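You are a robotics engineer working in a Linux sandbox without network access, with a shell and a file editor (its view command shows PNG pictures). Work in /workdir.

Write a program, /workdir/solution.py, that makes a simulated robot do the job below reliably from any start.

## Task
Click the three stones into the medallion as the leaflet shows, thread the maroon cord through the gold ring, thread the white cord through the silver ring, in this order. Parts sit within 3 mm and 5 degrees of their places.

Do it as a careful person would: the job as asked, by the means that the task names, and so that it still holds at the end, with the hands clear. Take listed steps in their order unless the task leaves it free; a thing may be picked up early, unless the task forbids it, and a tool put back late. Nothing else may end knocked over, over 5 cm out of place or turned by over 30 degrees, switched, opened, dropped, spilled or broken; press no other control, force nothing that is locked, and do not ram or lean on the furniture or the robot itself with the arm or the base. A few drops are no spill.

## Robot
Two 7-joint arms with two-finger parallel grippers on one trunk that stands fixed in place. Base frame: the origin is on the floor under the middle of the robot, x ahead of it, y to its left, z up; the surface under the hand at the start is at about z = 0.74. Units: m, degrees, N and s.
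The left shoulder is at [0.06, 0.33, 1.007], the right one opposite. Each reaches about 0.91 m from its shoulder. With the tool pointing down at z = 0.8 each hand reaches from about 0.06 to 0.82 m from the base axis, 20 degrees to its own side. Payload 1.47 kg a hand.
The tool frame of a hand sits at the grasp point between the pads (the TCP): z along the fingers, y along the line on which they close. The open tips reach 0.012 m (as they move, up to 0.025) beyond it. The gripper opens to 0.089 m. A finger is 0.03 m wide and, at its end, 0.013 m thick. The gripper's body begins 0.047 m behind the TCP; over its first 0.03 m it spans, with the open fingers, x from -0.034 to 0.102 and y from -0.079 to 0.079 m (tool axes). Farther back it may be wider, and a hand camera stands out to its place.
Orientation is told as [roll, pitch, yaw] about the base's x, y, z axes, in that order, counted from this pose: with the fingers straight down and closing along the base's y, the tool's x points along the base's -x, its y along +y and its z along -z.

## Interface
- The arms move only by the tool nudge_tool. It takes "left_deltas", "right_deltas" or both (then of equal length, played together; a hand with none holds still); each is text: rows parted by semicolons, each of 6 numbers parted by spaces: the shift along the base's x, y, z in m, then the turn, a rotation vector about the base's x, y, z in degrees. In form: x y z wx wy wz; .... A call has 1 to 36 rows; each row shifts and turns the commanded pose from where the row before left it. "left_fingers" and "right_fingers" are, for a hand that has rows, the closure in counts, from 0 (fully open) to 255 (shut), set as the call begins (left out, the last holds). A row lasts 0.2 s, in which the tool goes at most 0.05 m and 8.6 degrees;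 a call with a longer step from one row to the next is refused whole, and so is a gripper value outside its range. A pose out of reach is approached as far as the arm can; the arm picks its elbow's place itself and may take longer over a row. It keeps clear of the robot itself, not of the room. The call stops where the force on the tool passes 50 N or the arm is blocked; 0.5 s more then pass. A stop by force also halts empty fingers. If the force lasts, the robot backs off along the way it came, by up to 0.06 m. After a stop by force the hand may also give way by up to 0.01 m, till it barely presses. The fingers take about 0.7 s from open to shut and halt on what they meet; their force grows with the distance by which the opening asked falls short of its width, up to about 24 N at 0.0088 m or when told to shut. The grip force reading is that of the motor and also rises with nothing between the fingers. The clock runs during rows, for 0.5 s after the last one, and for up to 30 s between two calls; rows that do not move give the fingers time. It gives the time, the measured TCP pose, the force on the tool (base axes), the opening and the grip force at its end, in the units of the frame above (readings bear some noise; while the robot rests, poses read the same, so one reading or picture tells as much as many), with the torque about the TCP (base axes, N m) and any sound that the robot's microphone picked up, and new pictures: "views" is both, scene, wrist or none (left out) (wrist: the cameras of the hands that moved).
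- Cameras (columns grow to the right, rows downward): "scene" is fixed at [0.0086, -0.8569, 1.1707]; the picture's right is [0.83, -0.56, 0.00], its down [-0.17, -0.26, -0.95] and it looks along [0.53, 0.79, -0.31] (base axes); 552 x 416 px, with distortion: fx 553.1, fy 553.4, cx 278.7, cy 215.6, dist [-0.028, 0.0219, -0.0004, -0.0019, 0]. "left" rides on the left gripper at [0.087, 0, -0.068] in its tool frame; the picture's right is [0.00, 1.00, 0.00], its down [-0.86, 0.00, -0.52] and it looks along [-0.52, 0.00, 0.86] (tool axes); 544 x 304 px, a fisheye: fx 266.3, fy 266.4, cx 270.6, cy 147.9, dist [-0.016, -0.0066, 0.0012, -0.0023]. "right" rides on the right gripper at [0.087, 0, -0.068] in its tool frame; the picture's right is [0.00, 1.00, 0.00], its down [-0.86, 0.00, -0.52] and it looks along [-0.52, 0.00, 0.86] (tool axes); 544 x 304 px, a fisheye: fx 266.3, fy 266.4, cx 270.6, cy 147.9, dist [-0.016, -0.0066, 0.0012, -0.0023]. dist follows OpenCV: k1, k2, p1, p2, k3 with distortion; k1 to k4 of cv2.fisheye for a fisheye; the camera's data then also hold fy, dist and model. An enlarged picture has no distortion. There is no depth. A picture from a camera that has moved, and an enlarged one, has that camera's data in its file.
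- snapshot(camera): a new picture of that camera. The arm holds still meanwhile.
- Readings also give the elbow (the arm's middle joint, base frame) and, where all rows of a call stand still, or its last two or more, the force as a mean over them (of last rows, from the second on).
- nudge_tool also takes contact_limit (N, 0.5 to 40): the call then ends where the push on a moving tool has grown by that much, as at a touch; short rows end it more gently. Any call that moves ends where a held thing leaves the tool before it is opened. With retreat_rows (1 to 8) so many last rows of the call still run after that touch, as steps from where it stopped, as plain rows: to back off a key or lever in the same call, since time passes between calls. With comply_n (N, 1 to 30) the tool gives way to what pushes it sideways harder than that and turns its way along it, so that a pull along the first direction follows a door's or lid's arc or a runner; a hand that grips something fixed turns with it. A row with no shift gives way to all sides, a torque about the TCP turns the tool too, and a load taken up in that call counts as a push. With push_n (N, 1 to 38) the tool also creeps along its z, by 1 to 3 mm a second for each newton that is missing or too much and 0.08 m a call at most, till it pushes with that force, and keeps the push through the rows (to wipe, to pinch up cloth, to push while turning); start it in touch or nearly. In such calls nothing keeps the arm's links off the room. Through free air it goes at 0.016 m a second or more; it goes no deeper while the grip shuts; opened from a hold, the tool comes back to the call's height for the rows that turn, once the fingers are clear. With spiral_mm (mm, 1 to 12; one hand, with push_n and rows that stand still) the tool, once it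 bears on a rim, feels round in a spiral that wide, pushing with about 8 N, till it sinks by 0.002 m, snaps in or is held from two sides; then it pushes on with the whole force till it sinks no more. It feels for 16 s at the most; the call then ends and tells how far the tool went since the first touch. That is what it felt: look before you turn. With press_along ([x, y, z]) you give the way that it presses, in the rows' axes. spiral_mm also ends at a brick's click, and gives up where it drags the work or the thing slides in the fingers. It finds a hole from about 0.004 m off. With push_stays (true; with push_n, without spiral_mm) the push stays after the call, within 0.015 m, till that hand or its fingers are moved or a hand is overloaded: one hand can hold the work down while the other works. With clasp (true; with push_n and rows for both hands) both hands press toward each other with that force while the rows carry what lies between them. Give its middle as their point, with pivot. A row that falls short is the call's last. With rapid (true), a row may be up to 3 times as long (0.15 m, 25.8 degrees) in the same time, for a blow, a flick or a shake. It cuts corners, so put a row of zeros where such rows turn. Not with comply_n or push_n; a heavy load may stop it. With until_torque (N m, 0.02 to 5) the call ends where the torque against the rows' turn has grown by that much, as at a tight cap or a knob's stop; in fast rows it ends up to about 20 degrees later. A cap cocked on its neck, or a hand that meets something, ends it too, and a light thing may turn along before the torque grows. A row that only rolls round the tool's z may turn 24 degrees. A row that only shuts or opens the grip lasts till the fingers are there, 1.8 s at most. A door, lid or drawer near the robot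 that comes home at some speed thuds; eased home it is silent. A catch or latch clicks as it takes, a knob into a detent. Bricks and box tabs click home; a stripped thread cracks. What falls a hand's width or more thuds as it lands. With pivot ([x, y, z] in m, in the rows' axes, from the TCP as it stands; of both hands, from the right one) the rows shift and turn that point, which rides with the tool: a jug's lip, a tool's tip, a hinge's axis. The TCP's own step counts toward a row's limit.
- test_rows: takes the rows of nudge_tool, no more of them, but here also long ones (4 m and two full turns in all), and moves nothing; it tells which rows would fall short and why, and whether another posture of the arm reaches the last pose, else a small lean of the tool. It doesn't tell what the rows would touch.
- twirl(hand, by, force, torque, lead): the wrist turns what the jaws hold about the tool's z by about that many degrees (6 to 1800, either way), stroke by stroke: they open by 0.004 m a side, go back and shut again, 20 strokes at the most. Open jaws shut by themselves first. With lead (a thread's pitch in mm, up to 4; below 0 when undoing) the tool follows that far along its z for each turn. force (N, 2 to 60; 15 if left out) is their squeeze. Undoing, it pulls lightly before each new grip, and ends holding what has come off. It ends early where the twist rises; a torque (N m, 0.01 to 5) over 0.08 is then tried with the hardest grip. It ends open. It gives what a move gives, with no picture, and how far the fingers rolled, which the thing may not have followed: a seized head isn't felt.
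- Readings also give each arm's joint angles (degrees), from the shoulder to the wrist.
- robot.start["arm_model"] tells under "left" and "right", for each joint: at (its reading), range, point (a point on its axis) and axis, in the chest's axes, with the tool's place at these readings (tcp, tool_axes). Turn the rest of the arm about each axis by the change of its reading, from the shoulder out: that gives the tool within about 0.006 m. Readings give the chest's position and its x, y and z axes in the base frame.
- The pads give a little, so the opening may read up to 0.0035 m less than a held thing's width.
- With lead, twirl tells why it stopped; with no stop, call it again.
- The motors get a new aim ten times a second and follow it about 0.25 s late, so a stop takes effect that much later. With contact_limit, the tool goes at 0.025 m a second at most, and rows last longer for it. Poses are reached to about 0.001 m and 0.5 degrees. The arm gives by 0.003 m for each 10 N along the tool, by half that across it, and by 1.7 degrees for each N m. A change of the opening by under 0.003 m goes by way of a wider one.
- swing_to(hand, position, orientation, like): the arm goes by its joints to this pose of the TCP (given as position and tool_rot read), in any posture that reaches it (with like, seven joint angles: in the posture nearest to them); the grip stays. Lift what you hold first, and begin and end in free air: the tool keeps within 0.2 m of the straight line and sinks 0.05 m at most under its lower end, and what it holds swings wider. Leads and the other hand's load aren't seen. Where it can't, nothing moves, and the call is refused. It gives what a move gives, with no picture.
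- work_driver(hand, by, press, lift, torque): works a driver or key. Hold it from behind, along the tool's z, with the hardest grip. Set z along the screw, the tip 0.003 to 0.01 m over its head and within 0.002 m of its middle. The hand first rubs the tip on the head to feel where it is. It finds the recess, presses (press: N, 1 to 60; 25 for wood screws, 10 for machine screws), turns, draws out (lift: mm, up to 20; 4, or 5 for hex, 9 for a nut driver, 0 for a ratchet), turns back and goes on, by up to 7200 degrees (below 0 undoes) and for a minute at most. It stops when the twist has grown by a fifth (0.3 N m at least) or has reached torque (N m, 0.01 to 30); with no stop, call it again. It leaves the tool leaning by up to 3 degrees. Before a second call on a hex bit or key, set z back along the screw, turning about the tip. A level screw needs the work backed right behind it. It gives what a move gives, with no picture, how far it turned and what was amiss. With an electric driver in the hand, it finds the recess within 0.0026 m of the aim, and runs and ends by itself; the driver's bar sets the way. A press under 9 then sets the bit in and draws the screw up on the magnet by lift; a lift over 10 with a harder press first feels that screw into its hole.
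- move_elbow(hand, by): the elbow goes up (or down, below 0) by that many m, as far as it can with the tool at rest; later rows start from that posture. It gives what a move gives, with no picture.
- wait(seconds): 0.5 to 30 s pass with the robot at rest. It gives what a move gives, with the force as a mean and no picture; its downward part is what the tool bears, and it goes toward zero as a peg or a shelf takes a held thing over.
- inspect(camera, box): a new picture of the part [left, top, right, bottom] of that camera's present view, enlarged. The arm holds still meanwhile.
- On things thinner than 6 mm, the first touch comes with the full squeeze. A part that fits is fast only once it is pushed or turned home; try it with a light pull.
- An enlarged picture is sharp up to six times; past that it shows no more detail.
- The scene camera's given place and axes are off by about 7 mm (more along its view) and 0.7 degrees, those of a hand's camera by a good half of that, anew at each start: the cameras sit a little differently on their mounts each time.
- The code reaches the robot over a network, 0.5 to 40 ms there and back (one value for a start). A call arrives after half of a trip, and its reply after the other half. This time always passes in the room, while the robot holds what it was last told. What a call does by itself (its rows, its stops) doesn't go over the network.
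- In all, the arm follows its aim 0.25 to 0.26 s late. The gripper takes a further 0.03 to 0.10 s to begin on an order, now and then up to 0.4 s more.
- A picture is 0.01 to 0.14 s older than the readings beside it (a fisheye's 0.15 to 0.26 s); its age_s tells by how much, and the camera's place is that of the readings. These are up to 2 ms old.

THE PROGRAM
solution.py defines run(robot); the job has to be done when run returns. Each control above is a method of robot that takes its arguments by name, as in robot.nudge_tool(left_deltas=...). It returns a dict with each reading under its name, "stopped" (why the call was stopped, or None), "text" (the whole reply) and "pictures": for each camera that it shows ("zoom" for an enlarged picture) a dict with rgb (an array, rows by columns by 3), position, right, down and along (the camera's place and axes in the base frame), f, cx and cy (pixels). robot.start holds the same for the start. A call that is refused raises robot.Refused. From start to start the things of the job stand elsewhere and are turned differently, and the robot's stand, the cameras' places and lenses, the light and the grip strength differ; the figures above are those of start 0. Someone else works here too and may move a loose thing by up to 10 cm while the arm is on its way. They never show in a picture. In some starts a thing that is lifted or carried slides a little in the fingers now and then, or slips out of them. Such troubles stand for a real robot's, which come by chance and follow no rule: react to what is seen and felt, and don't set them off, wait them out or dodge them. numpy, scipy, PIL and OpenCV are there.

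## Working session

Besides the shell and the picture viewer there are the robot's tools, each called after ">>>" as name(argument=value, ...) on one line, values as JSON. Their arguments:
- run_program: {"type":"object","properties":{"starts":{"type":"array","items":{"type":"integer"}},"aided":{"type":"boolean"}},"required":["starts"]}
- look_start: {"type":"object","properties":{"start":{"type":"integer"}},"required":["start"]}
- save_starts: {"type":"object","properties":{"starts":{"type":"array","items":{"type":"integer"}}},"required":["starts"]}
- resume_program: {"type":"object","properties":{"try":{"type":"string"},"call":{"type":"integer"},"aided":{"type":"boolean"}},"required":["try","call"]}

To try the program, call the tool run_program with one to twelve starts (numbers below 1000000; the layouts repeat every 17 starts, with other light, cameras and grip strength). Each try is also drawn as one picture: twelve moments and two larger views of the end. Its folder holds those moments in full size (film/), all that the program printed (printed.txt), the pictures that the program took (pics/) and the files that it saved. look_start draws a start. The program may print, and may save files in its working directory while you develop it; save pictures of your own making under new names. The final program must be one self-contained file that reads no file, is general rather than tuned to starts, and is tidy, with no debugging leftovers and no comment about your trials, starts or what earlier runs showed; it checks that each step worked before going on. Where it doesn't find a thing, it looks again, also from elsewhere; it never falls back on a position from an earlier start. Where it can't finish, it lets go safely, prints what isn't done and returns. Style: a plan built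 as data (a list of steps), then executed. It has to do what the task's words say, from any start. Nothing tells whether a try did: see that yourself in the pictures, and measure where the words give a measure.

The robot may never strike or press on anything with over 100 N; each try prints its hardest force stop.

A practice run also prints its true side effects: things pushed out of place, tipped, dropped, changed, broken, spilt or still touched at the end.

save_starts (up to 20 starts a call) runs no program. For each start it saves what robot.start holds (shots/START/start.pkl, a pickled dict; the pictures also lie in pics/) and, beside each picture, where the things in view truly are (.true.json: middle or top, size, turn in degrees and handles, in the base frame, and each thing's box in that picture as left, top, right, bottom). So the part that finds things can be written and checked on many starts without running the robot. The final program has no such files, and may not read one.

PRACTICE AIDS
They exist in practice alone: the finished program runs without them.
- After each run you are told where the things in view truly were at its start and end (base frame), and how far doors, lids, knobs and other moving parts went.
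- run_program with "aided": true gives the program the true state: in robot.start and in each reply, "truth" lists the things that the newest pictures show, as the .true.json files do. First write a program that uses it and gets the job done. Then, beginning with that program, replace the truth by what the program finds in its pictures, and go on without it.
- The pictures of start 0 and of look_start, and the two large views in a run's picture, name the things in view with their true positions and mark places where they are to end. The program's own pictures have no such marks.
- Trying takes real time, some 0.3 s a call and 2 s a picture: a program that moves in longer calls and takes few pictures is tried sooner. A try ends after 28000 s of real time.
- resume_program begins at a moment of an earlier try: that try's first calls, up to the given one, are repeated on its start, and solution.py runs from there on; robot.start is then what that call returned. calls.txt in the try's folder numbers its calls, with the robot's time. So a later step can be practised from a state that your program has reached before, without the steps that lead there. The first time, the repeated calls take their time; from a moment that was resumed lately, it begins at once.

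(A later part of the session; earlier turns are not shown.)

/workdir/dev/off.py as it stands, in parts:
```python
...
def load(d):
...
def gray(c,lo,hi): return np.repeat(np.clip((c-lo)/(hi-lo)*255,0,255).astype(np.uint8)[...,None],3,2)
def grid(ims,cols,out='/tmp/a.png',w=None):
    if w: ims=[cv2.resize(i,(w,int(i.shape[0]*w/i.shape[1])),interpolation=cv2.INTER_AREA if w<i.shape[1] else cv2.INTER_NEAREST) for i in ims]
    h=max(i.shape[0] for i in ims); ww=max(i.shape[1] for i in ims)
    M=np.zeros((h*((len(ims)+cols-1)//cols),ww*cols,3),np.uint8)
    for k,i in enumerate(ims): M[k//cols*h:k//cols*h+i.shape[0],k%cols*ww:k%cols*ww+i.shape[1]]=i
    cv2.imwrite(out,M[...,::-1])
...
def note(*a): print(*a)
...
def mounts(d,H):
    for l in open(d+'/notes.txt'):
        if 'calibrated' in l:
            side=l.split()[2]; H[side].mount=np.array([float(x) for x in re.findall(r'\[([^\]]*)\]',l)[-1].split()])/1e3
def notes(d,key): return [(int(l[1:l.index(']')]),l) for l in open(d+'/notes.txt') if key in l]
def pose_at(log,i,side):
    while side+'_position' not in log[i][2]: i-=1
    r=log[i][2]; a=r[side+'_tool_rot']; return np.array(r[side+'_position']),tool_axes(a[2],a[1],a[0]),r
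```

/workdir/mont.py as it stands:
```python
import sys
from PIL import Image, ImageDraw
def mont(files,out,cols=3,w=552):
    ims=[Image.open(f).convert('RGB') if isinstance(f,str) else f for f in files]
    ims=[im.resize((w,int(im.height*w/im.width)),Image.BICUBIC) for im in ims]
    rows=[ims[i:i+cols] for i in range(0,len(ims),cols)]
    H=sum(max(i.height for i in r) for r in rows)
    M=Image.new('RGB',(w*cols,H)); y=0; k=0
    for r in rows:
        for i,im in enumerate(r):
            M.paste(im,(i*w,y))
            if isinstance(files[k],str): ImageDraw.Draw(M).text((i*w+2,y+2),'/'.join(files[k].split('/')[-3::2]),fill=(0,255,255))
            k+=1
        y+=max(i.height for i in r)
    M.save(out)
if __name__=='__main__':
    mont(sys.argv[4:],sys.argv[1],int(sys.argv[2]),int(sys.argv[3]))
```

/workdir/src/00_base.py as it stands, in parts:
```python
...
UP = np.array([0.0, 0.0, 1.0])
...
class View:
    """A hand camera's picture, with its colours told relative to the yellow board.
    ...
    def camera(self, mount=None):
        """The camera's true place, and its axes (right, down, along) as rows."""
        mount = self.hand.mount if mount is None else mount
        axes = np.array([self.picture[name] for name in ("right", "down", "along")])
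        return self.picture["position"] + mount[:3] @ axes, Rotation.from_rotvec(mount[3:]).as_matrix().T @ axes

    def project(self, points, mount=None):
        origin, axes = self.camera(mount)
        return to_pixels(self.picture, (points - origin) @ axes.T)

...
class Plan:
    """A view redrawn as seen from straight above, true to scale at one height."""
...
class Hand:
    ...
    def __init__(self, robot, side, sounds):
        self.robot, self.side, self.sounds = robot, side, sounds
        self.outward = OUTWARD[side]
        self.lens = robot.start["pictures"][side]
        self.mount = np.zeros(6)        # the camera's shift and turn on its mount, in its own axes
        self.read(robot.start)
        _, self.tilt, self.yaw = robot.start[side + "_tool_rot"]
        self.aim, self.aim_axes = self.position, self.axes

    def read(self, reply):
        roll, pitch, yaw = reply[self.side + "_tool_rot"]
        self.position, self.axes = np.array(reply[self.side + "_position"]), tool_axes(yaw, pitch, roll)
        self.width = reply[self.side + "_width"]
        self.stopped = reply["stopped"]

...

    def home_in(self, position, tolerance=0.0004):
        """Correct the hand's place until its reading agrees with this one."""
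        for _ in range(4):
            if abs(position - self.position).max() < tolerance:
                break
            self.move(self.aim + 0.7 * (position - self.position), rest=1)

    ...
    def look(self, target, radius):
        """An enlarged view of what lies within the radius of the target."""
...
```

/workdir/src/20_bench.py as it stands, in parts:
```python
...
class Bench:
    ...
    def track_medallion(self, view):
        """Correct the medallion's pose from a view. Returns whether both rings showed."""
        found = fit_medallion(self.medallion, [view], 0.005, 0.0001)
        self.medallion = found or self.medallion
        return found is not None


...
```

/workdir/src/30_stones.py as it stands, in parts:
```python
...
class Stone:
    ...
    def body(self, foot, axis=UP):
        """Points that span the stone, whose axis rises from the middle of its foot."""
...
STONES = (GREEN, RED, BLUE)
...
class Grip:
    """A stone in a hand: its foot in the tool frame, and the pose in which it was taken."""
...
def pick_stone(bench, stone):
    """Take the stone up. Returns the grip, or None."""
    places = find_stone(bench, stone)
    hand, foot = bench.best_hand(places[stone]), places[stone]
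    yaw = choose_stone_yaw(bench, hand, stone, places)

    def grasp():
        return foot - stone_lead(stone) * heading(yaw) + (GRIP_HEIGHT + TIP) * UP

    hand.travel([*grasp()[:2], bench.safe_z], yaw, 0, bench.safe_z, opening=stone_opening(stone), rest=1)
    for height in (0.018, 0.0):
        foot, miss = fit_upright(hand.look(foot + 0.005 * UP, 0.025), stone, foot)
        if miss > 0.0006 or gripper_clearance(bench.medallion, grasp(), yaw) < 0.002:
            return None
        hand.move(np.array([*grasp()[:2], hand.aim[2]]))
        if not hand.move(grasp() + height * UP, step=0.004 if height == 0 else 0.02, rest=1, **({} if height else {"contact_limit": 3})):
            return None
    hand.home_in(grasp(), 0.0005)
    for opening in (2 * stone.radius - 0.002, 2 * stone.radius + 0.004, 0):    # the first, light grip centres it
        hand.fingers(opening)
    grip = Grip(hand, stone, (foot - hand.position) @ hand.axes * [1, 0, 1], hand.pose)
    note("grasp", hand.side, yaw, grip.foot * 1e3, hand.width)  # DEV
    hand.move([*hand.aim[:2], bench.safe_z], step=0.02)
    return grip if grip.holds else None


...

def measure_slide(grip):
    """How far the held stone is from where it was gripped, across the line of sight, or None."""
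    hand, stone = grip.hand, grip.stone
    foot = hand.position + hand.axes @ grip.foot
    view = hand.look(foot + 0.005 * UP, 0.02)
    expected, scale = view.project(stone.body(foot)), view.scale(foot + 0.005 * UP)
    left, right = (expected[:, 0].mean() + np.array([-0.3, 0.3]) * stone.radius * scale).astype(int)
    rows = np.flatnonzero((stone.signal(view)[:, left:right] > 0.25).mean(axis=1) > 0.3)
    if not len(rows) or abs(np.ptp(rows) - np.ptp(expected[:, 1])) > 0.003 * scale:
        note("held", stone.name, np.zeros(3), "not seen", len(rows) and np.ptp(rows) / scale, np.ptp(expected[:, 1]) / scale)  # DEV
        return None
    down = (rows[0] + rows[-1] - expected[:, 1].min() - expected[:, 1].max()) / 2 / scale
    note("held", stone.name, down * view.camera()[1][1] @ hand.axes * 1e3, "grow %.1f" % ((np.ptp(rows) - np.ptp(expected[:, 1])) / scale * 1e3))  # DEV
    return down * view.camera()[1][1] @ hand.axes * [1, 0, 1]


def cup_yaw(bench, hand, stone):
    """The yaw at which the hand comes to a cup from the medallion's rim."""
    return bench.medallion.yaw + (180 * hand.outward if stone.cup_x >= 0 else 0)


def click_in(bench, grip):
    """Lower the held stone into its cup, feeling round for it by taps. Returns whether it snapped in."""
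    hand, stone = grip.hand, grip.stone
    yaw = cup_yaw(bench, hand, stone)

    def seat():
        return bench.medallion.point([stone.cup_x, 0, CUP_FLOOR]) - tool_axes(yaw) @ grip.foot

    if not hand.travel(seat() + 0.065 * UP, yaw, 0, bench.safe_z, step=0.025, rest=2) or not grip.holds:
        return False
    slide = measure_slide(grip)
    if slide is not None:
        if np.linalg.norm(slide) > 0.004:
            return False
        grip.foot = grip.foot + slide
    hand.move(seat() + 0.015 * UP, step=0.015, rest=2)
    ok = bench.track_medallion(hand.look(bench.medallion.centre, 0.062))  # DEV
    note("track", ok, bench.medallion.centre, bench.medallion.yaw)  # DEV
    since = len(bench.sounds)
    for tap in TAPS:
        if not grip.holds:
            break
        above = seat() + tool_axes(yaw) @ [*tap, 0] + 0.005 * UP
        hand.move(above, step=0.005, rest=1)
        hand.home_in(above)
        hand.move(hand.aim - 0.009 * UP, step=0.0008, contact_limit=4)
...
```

View /tmp/a.png

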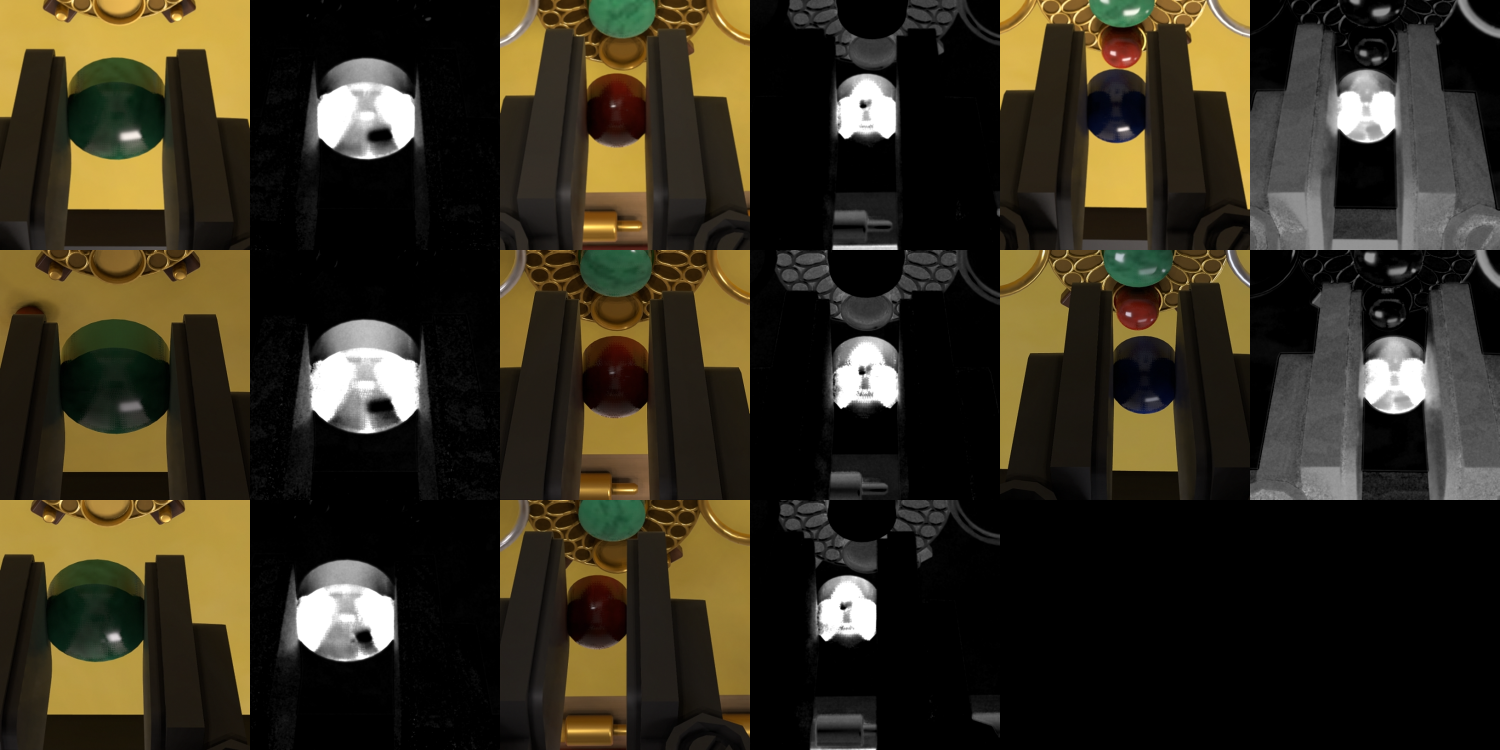

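```bash
cd /workdir && python - <<'EOF'
p='src/30_stones.py'; s=open(p).read()
i=s.index('def measure_slide'); j=s.index('def cup_yaw')
s=s[:i]+'''def measure_slide(grip):
    """How far the held stone has moved in the fingers, across the line of sight; zero if unclear."""
    hand, stone = grip.hand, grip.stone
    foot = hand.position + hand.axes @ grip.foot
    view = hand.look(foot + 0.005 * UP, 0.02)
    expected, scale = view.project(stone.body(foot)), view.scale(foot + 0.005 * UP)
    left, right = (expected[:, 0].mean() + np.array([-0.3, 0.3]) * stone.radius * scale).astype(int)
    covered = np.clip(view.blue - 0.2 + np.abs(view.green), 0, 0.3)[:, left:right].mean(axis=1) / 0.3
    shifts, gaps = np.arange(-0.007, 0.007, 0.0001), np.array([-0.0012, -0.0006, -0.0002, 0.0002, 0.0006, 0.0012])
    score = sum(np.interp(edge + (shifts[:, None] + gaps) * scale, np.arange(len(covered)), covered) @ np.sign(gaps) * inward
                for edge, inward in ((expected[:, 1].min(), 1), (expected[:, 1].max(), -1)))
    slide = shifts[score > score.max() - 0.2].mean() * view.camera()[1][1] @ hand.axes
    note("held", stone.name, slide * 1e3, "score %.1f" % score.max())  # DEV
    return slide * [1, 0, 1] * (score.max() > 2.5)


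'''+s[j:]
s=s.replace('''    if slide is not None:
        if np.linalg.norm(slide) > 0.004:
            return False
        grip.foot = grip.foot + slide
''','''    if np.linalg.norm(slide) > 0.004:
        return False
    grip.foot = grip.foot + slide
''')
s=s.replace('''    ok = bench.track_medallion(hand.look(bench.medallion.centre, 0.062))  # DEV
    note("track", ok, bench''','''    bench.track_medallion(hand.look(bench.medallion.centre, 0.062))
    note("track", bench''')
s=s.replace("seat() + 0.065 * UP","seat() + 0.07 * UP").replace("hand.home_in(grasp(), 0.0005)","hand.home_in(grasp())")
open(p,'w').write(s)
p='src/00_base.py'; s=open(p).read()
s=s.replace("position, tolerance=0.0004):","position):").replace("for _ in range(4):\n            if abs(position - self.position).max() < tolerance:","for _ in range(3):\n            if abs(position - self.position).max() < 0.0006:")
open(p,'w').write(s)
EOF
cd dev && cat > e24.py <<'EOF'
from off import *
import sys
np.set_printoptions(precision=1)
def br(l): 
    k=l.index('[',3); return np.array([float(x) for x in l[k+1:l.index(']',k)].split()])
for d in sys.argv[1:]:
    log,H,V,T=load(d); mounts(d,H)
    for i,l in notes(d,'] held'):
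        st={s.name:s for s in STONES}[l.split()[2]]; side=log[i][1]['camera']; h=H[side]
        h.position,h.axes,_=pose_at(log,i,side); h.look=lambda *a: View(log[i][2]['pictures']['zoom'],h)
        gi,g=[(j,ll) for j,ll in notes(d,'] grasp') if j<i][-1]
        measure_slide(Grip(h,st,br(g)/1e3,None))
EOF
python e24.py ../runs/016* | paste - - -; cat e8.py | head -120; ls ../runs | grep '^01[01]'
```

```text
held green [-0.8  0.  -0.5] score 4.3	held red [ 0.9 -0.   0.5] score 3.0	held blue [-0.8  0.  -0.5] score 3.3
held green [-0.7 -0.  -0.4] score 4.5	held red [-0.1 -0.  -0.1] score 3.5	held blue [-0.6  0.  -0.4] score 5.1
held green [ 0.4 -0.   0.3] score 5.3	held red [ 1.4 -0.   0.8] score 3.0	held blue [-0.3  0.  -0.2] score 5.1
held green [ 0.2 -0.   0.1] score 5.1	held red [ 0.1 -0.   0.1] score 2.8	held blue [ 0.3 -0.   0.2] score 2.8
held green [-0.9  0.  -0.5] score 4.5	held red [0.1 0.  0.1] score 2.7	held blue [-1.2  0.  -0.7] score 4.9
held green [-0.3 -0.  -0.2] score 4.1	held red [ 0.1 -0.   0.1] score 2.8	held blue [-0.8  0.  -0.5] score 5.1
held green [-1.1  0.  -0.6] score 4.2	held red [-0.2 -0.  -0.1] score 2.9	held green [-0.3  0.  -0.2] score 5.0
held red [-1.2  0.  -0.7] score 3.4	held blue [ 0.7 -0.   0.4] score 3.0	
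E_=np.r_[np.array([-3.205,-0.481,2.962])*1e-3,np.radians([0.027,0.275,0.094])]
def cam(p):
    A=np.array([p['right'],p['down'],p['along']]); return p['position']+E_[:3]@A, Rot.from_rotvec(E_[3:]).as_matrix().T@A
def ray(p,uv):
    o,A=cam(p); d=np.array([(uv[0]-p['cx'])/p['f'],(uv[1]-p['cy'])/p['f'],1])@A; return o,d/np.linalg.norm(d)
def tip(robot):
    r=robot.inspect(camera='right',box=[220,0,320,100]); p=r['pictures']['zoom']
    l=np.log(cv2.GaussianBlur(p['rgb'].astype(np.float32)+4,(0,0),1)); b=l[...,2]-(l[...,0]+l[...,1])/2; b-=np.median(b)
    n,lab,st,_=cv2.connectedComponentsWithStats((b>0.35).astype(np.uint8))
    i=1+np.argmax(st[1:,3]); ys,xs=np.nonzero(lab==i); k=ys<ys.min()+8
    print('   tip',round(xs[k].mean(),1),round(ys[k].mean(),1))
    return ray(p,(xs[k].mean(),ys[k].mean()))
def ease(A,P,Q,n):
    p,R=A.cp.copy(),A.cR.copy(); Q=R if Q is None else Q
    w=Rot.from_matrix(Q@R.T).as_rotvec()
    s=np.arange(1,n+1)/n; s=s-np.sin(2*np.pi*s)/(2*np.pi)
    A.path([(p+(P-p)*t,Rot.from_rotvec(w*t).as_matrix()@R) for t in s],step=0.05)
def main(robot):
    M=np.array([0.3941,-0.0948,0.8205]); ring=M+[0,-0.0387,0]
    L,R=Arm(robot,'left'),Arm(robot,'right')
    ease(R,R.cp+[-0.01,0.015,0.02],None,8); robot.wait(seconds=4)
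    o,r=tip(robot)
    t=o+r*0.265
    def look():
        R.zoom(ring,50); L.zoom(ring+[0,0,0.0],140)
    ease(R,R.cp+ring-t-r*0.025,None,10); robot.wait(seconds=3); look()
    ease(R,R.cp+r*0.06,None,16); robot.wait(seconds=1); look()
    def pose(edge,th):
        Q=ori(0,-th,0); return ring+edge-Q@[0.015,0,0.0237],Q
    ease(R,*pose([0.055,0,0.085],15),14); look()
    ease(R,*pose([0.045,0,0.04],20),12); R.zoom(ring,120); L.zoom(ring,140)
    ease(R,*pose([0.02,0,0.015],25),12); R.zoom(ring,120); L.zoom(ring,140)
    R.go(fingers=200,hold=4); L.zoom(ring,140)
    R.go(R.cp+[0.0,0,0.08],hold=3); R.snap(); L.snap()
    R.go(ring+[0.04,0,0.2],ori(),hold=3); L.go([0.3,0.4,1.0]); R.snap(); R.zoom(ring,50); scene_zoom(robot,ring,100)
010_start1
011_start1
```

```bash
cd /workdir && ls runs/010_start1/pics | tr '\n' ' '; python mont.py /tmp/a.png 5 380 $(ls runs/010_start1/pics/*.png | tail -15)
```

```text
013_scene.json 013_scene.png 017_zoom.json 017_zoom.png 021_zoom.json 021_zoom.png 022_zoom.json 022_zoom.png 026_zoom.json 026_zoom.png 027_zoom.json 027_zoom.png 029_zoom.json 029_zoom.png 030_zoom.json 030_zoom.png 033_zoom.json 033_zoom.png 034_zoom.json 034_zoom.png 036_zoom.json 036_zoom.png 037_zoom.json 037_zoom.png 039_zoom.json 039_zoom.png 042_right.json 042_right.png 043_left.json 043_left.png 046_right.json 046_right.png 047_zoom.json 047_zoom.png 048_zoom.json 048_zoom.png 
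```

View /tmp/a.png

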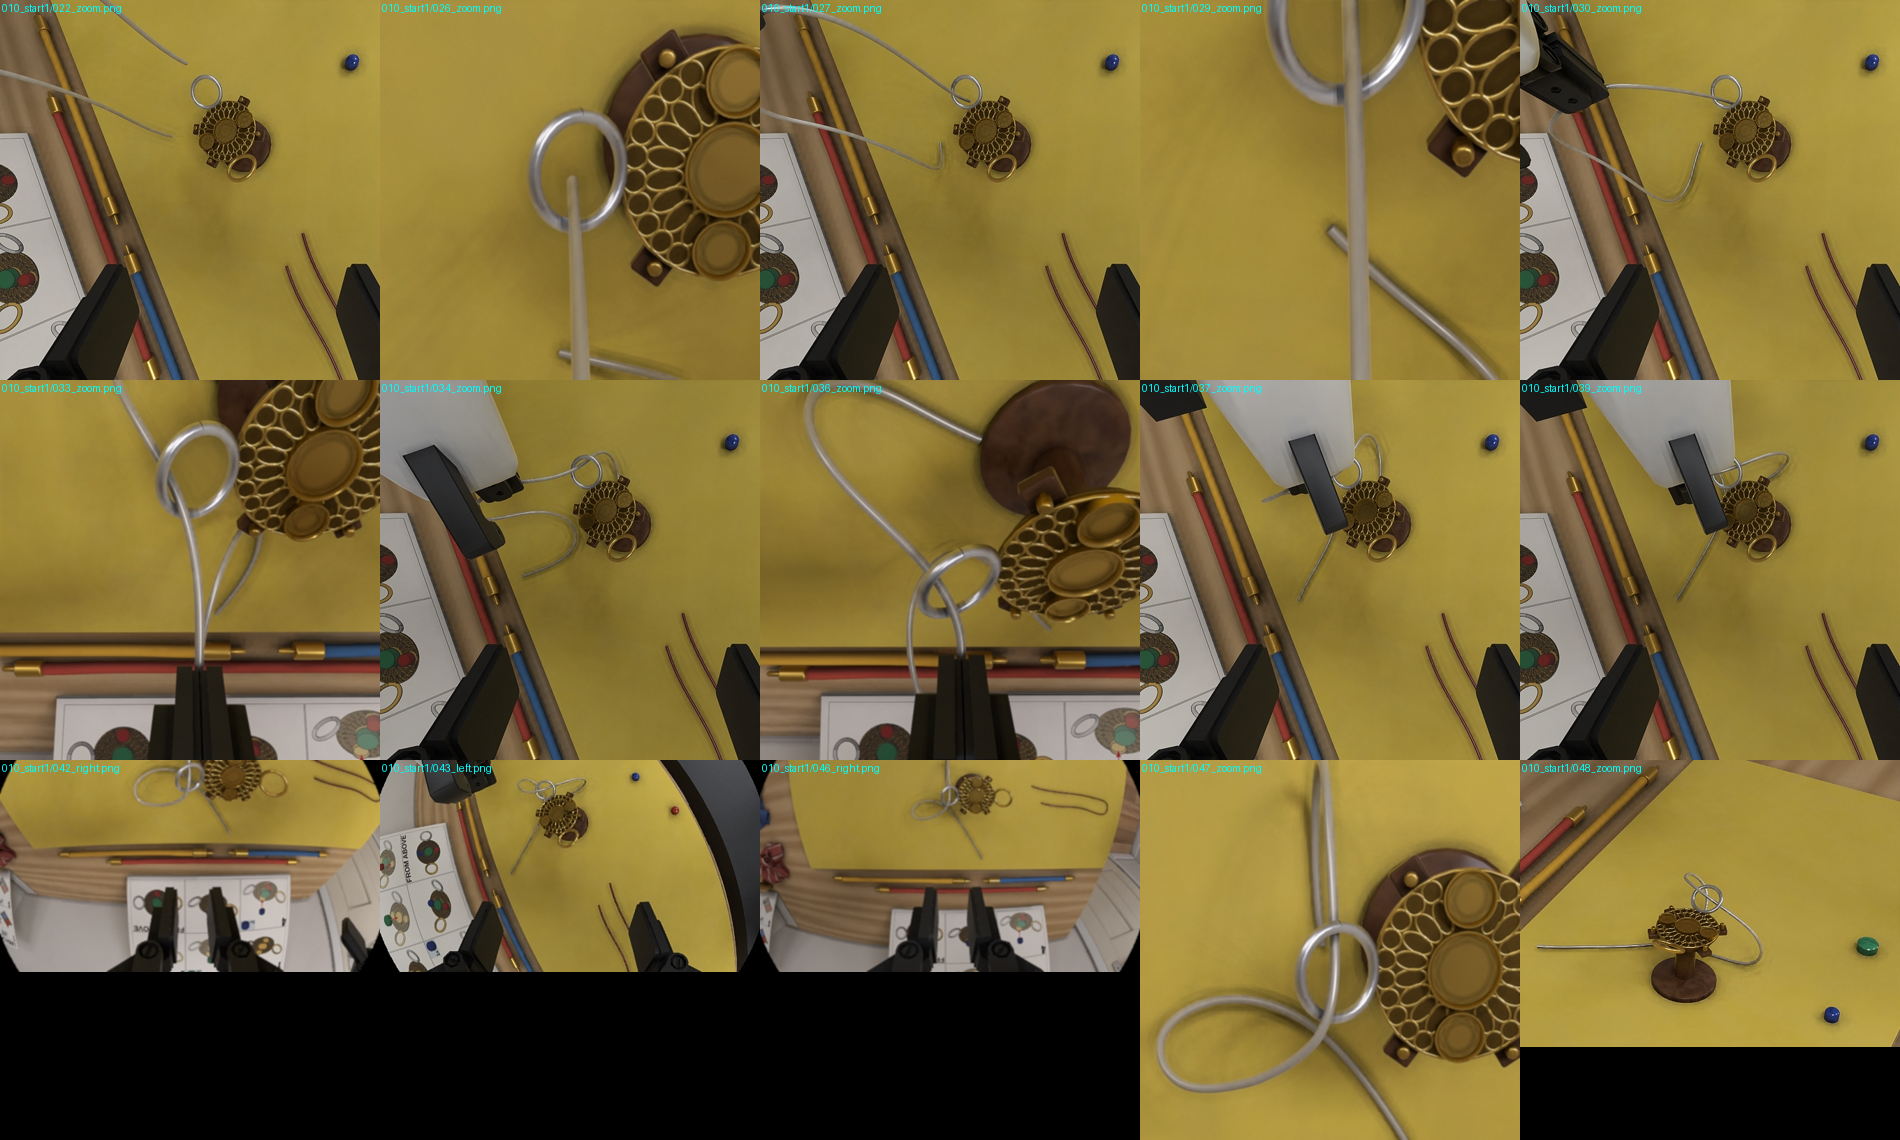

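```bash
cd /workdir/dev && cat > e25.py <<'EOF'
from off import *
import sys
ims=[]
for d in ['../runs/013_start22','../runs/013_start26','../runs/013_start30']:
    log,H,V,T=load(d)
    Z=[v for v in V if v[1]=='inspect']
    M=np.array(T['gold medallion']['centre'])
    for k in (7,16):
        i,n,side,p=Z[k]
        v=View(p,H[side]); o,_=v.camera()
        sgn=1 if o[1]>M[1] else -1
        pl=Plan(v,np.array([M[0],M[1]+sgn*0.21,0.7535]),(0.1,0.22),0.001)
        print(p['rgb'].shape,p['f'],o)
        ims+=[gray(pl.green,-1,0.3),gray(pl.blue,-0.2,1.2),gray(pl.light,-1.5,0.5)]
grid(ims,3)
EOF
python e25.py
```

```text
(544, 544, 3) 356.6 [ 0.395 -0.226  1.111]
(544, 544, 3) 356.6 [0.396 0.234 1.111]
(544, 544, 3) 356.6 [ 0.447 -0.325  1.111]
(544, 544, 3) 356.6 [0.444 0.136 1.112]
(544, 544, 3) 356.6 [ 0.445 -0.225  1.111]
(544, 544, 3) 356.6 [0.444 0.235 1.111]
```

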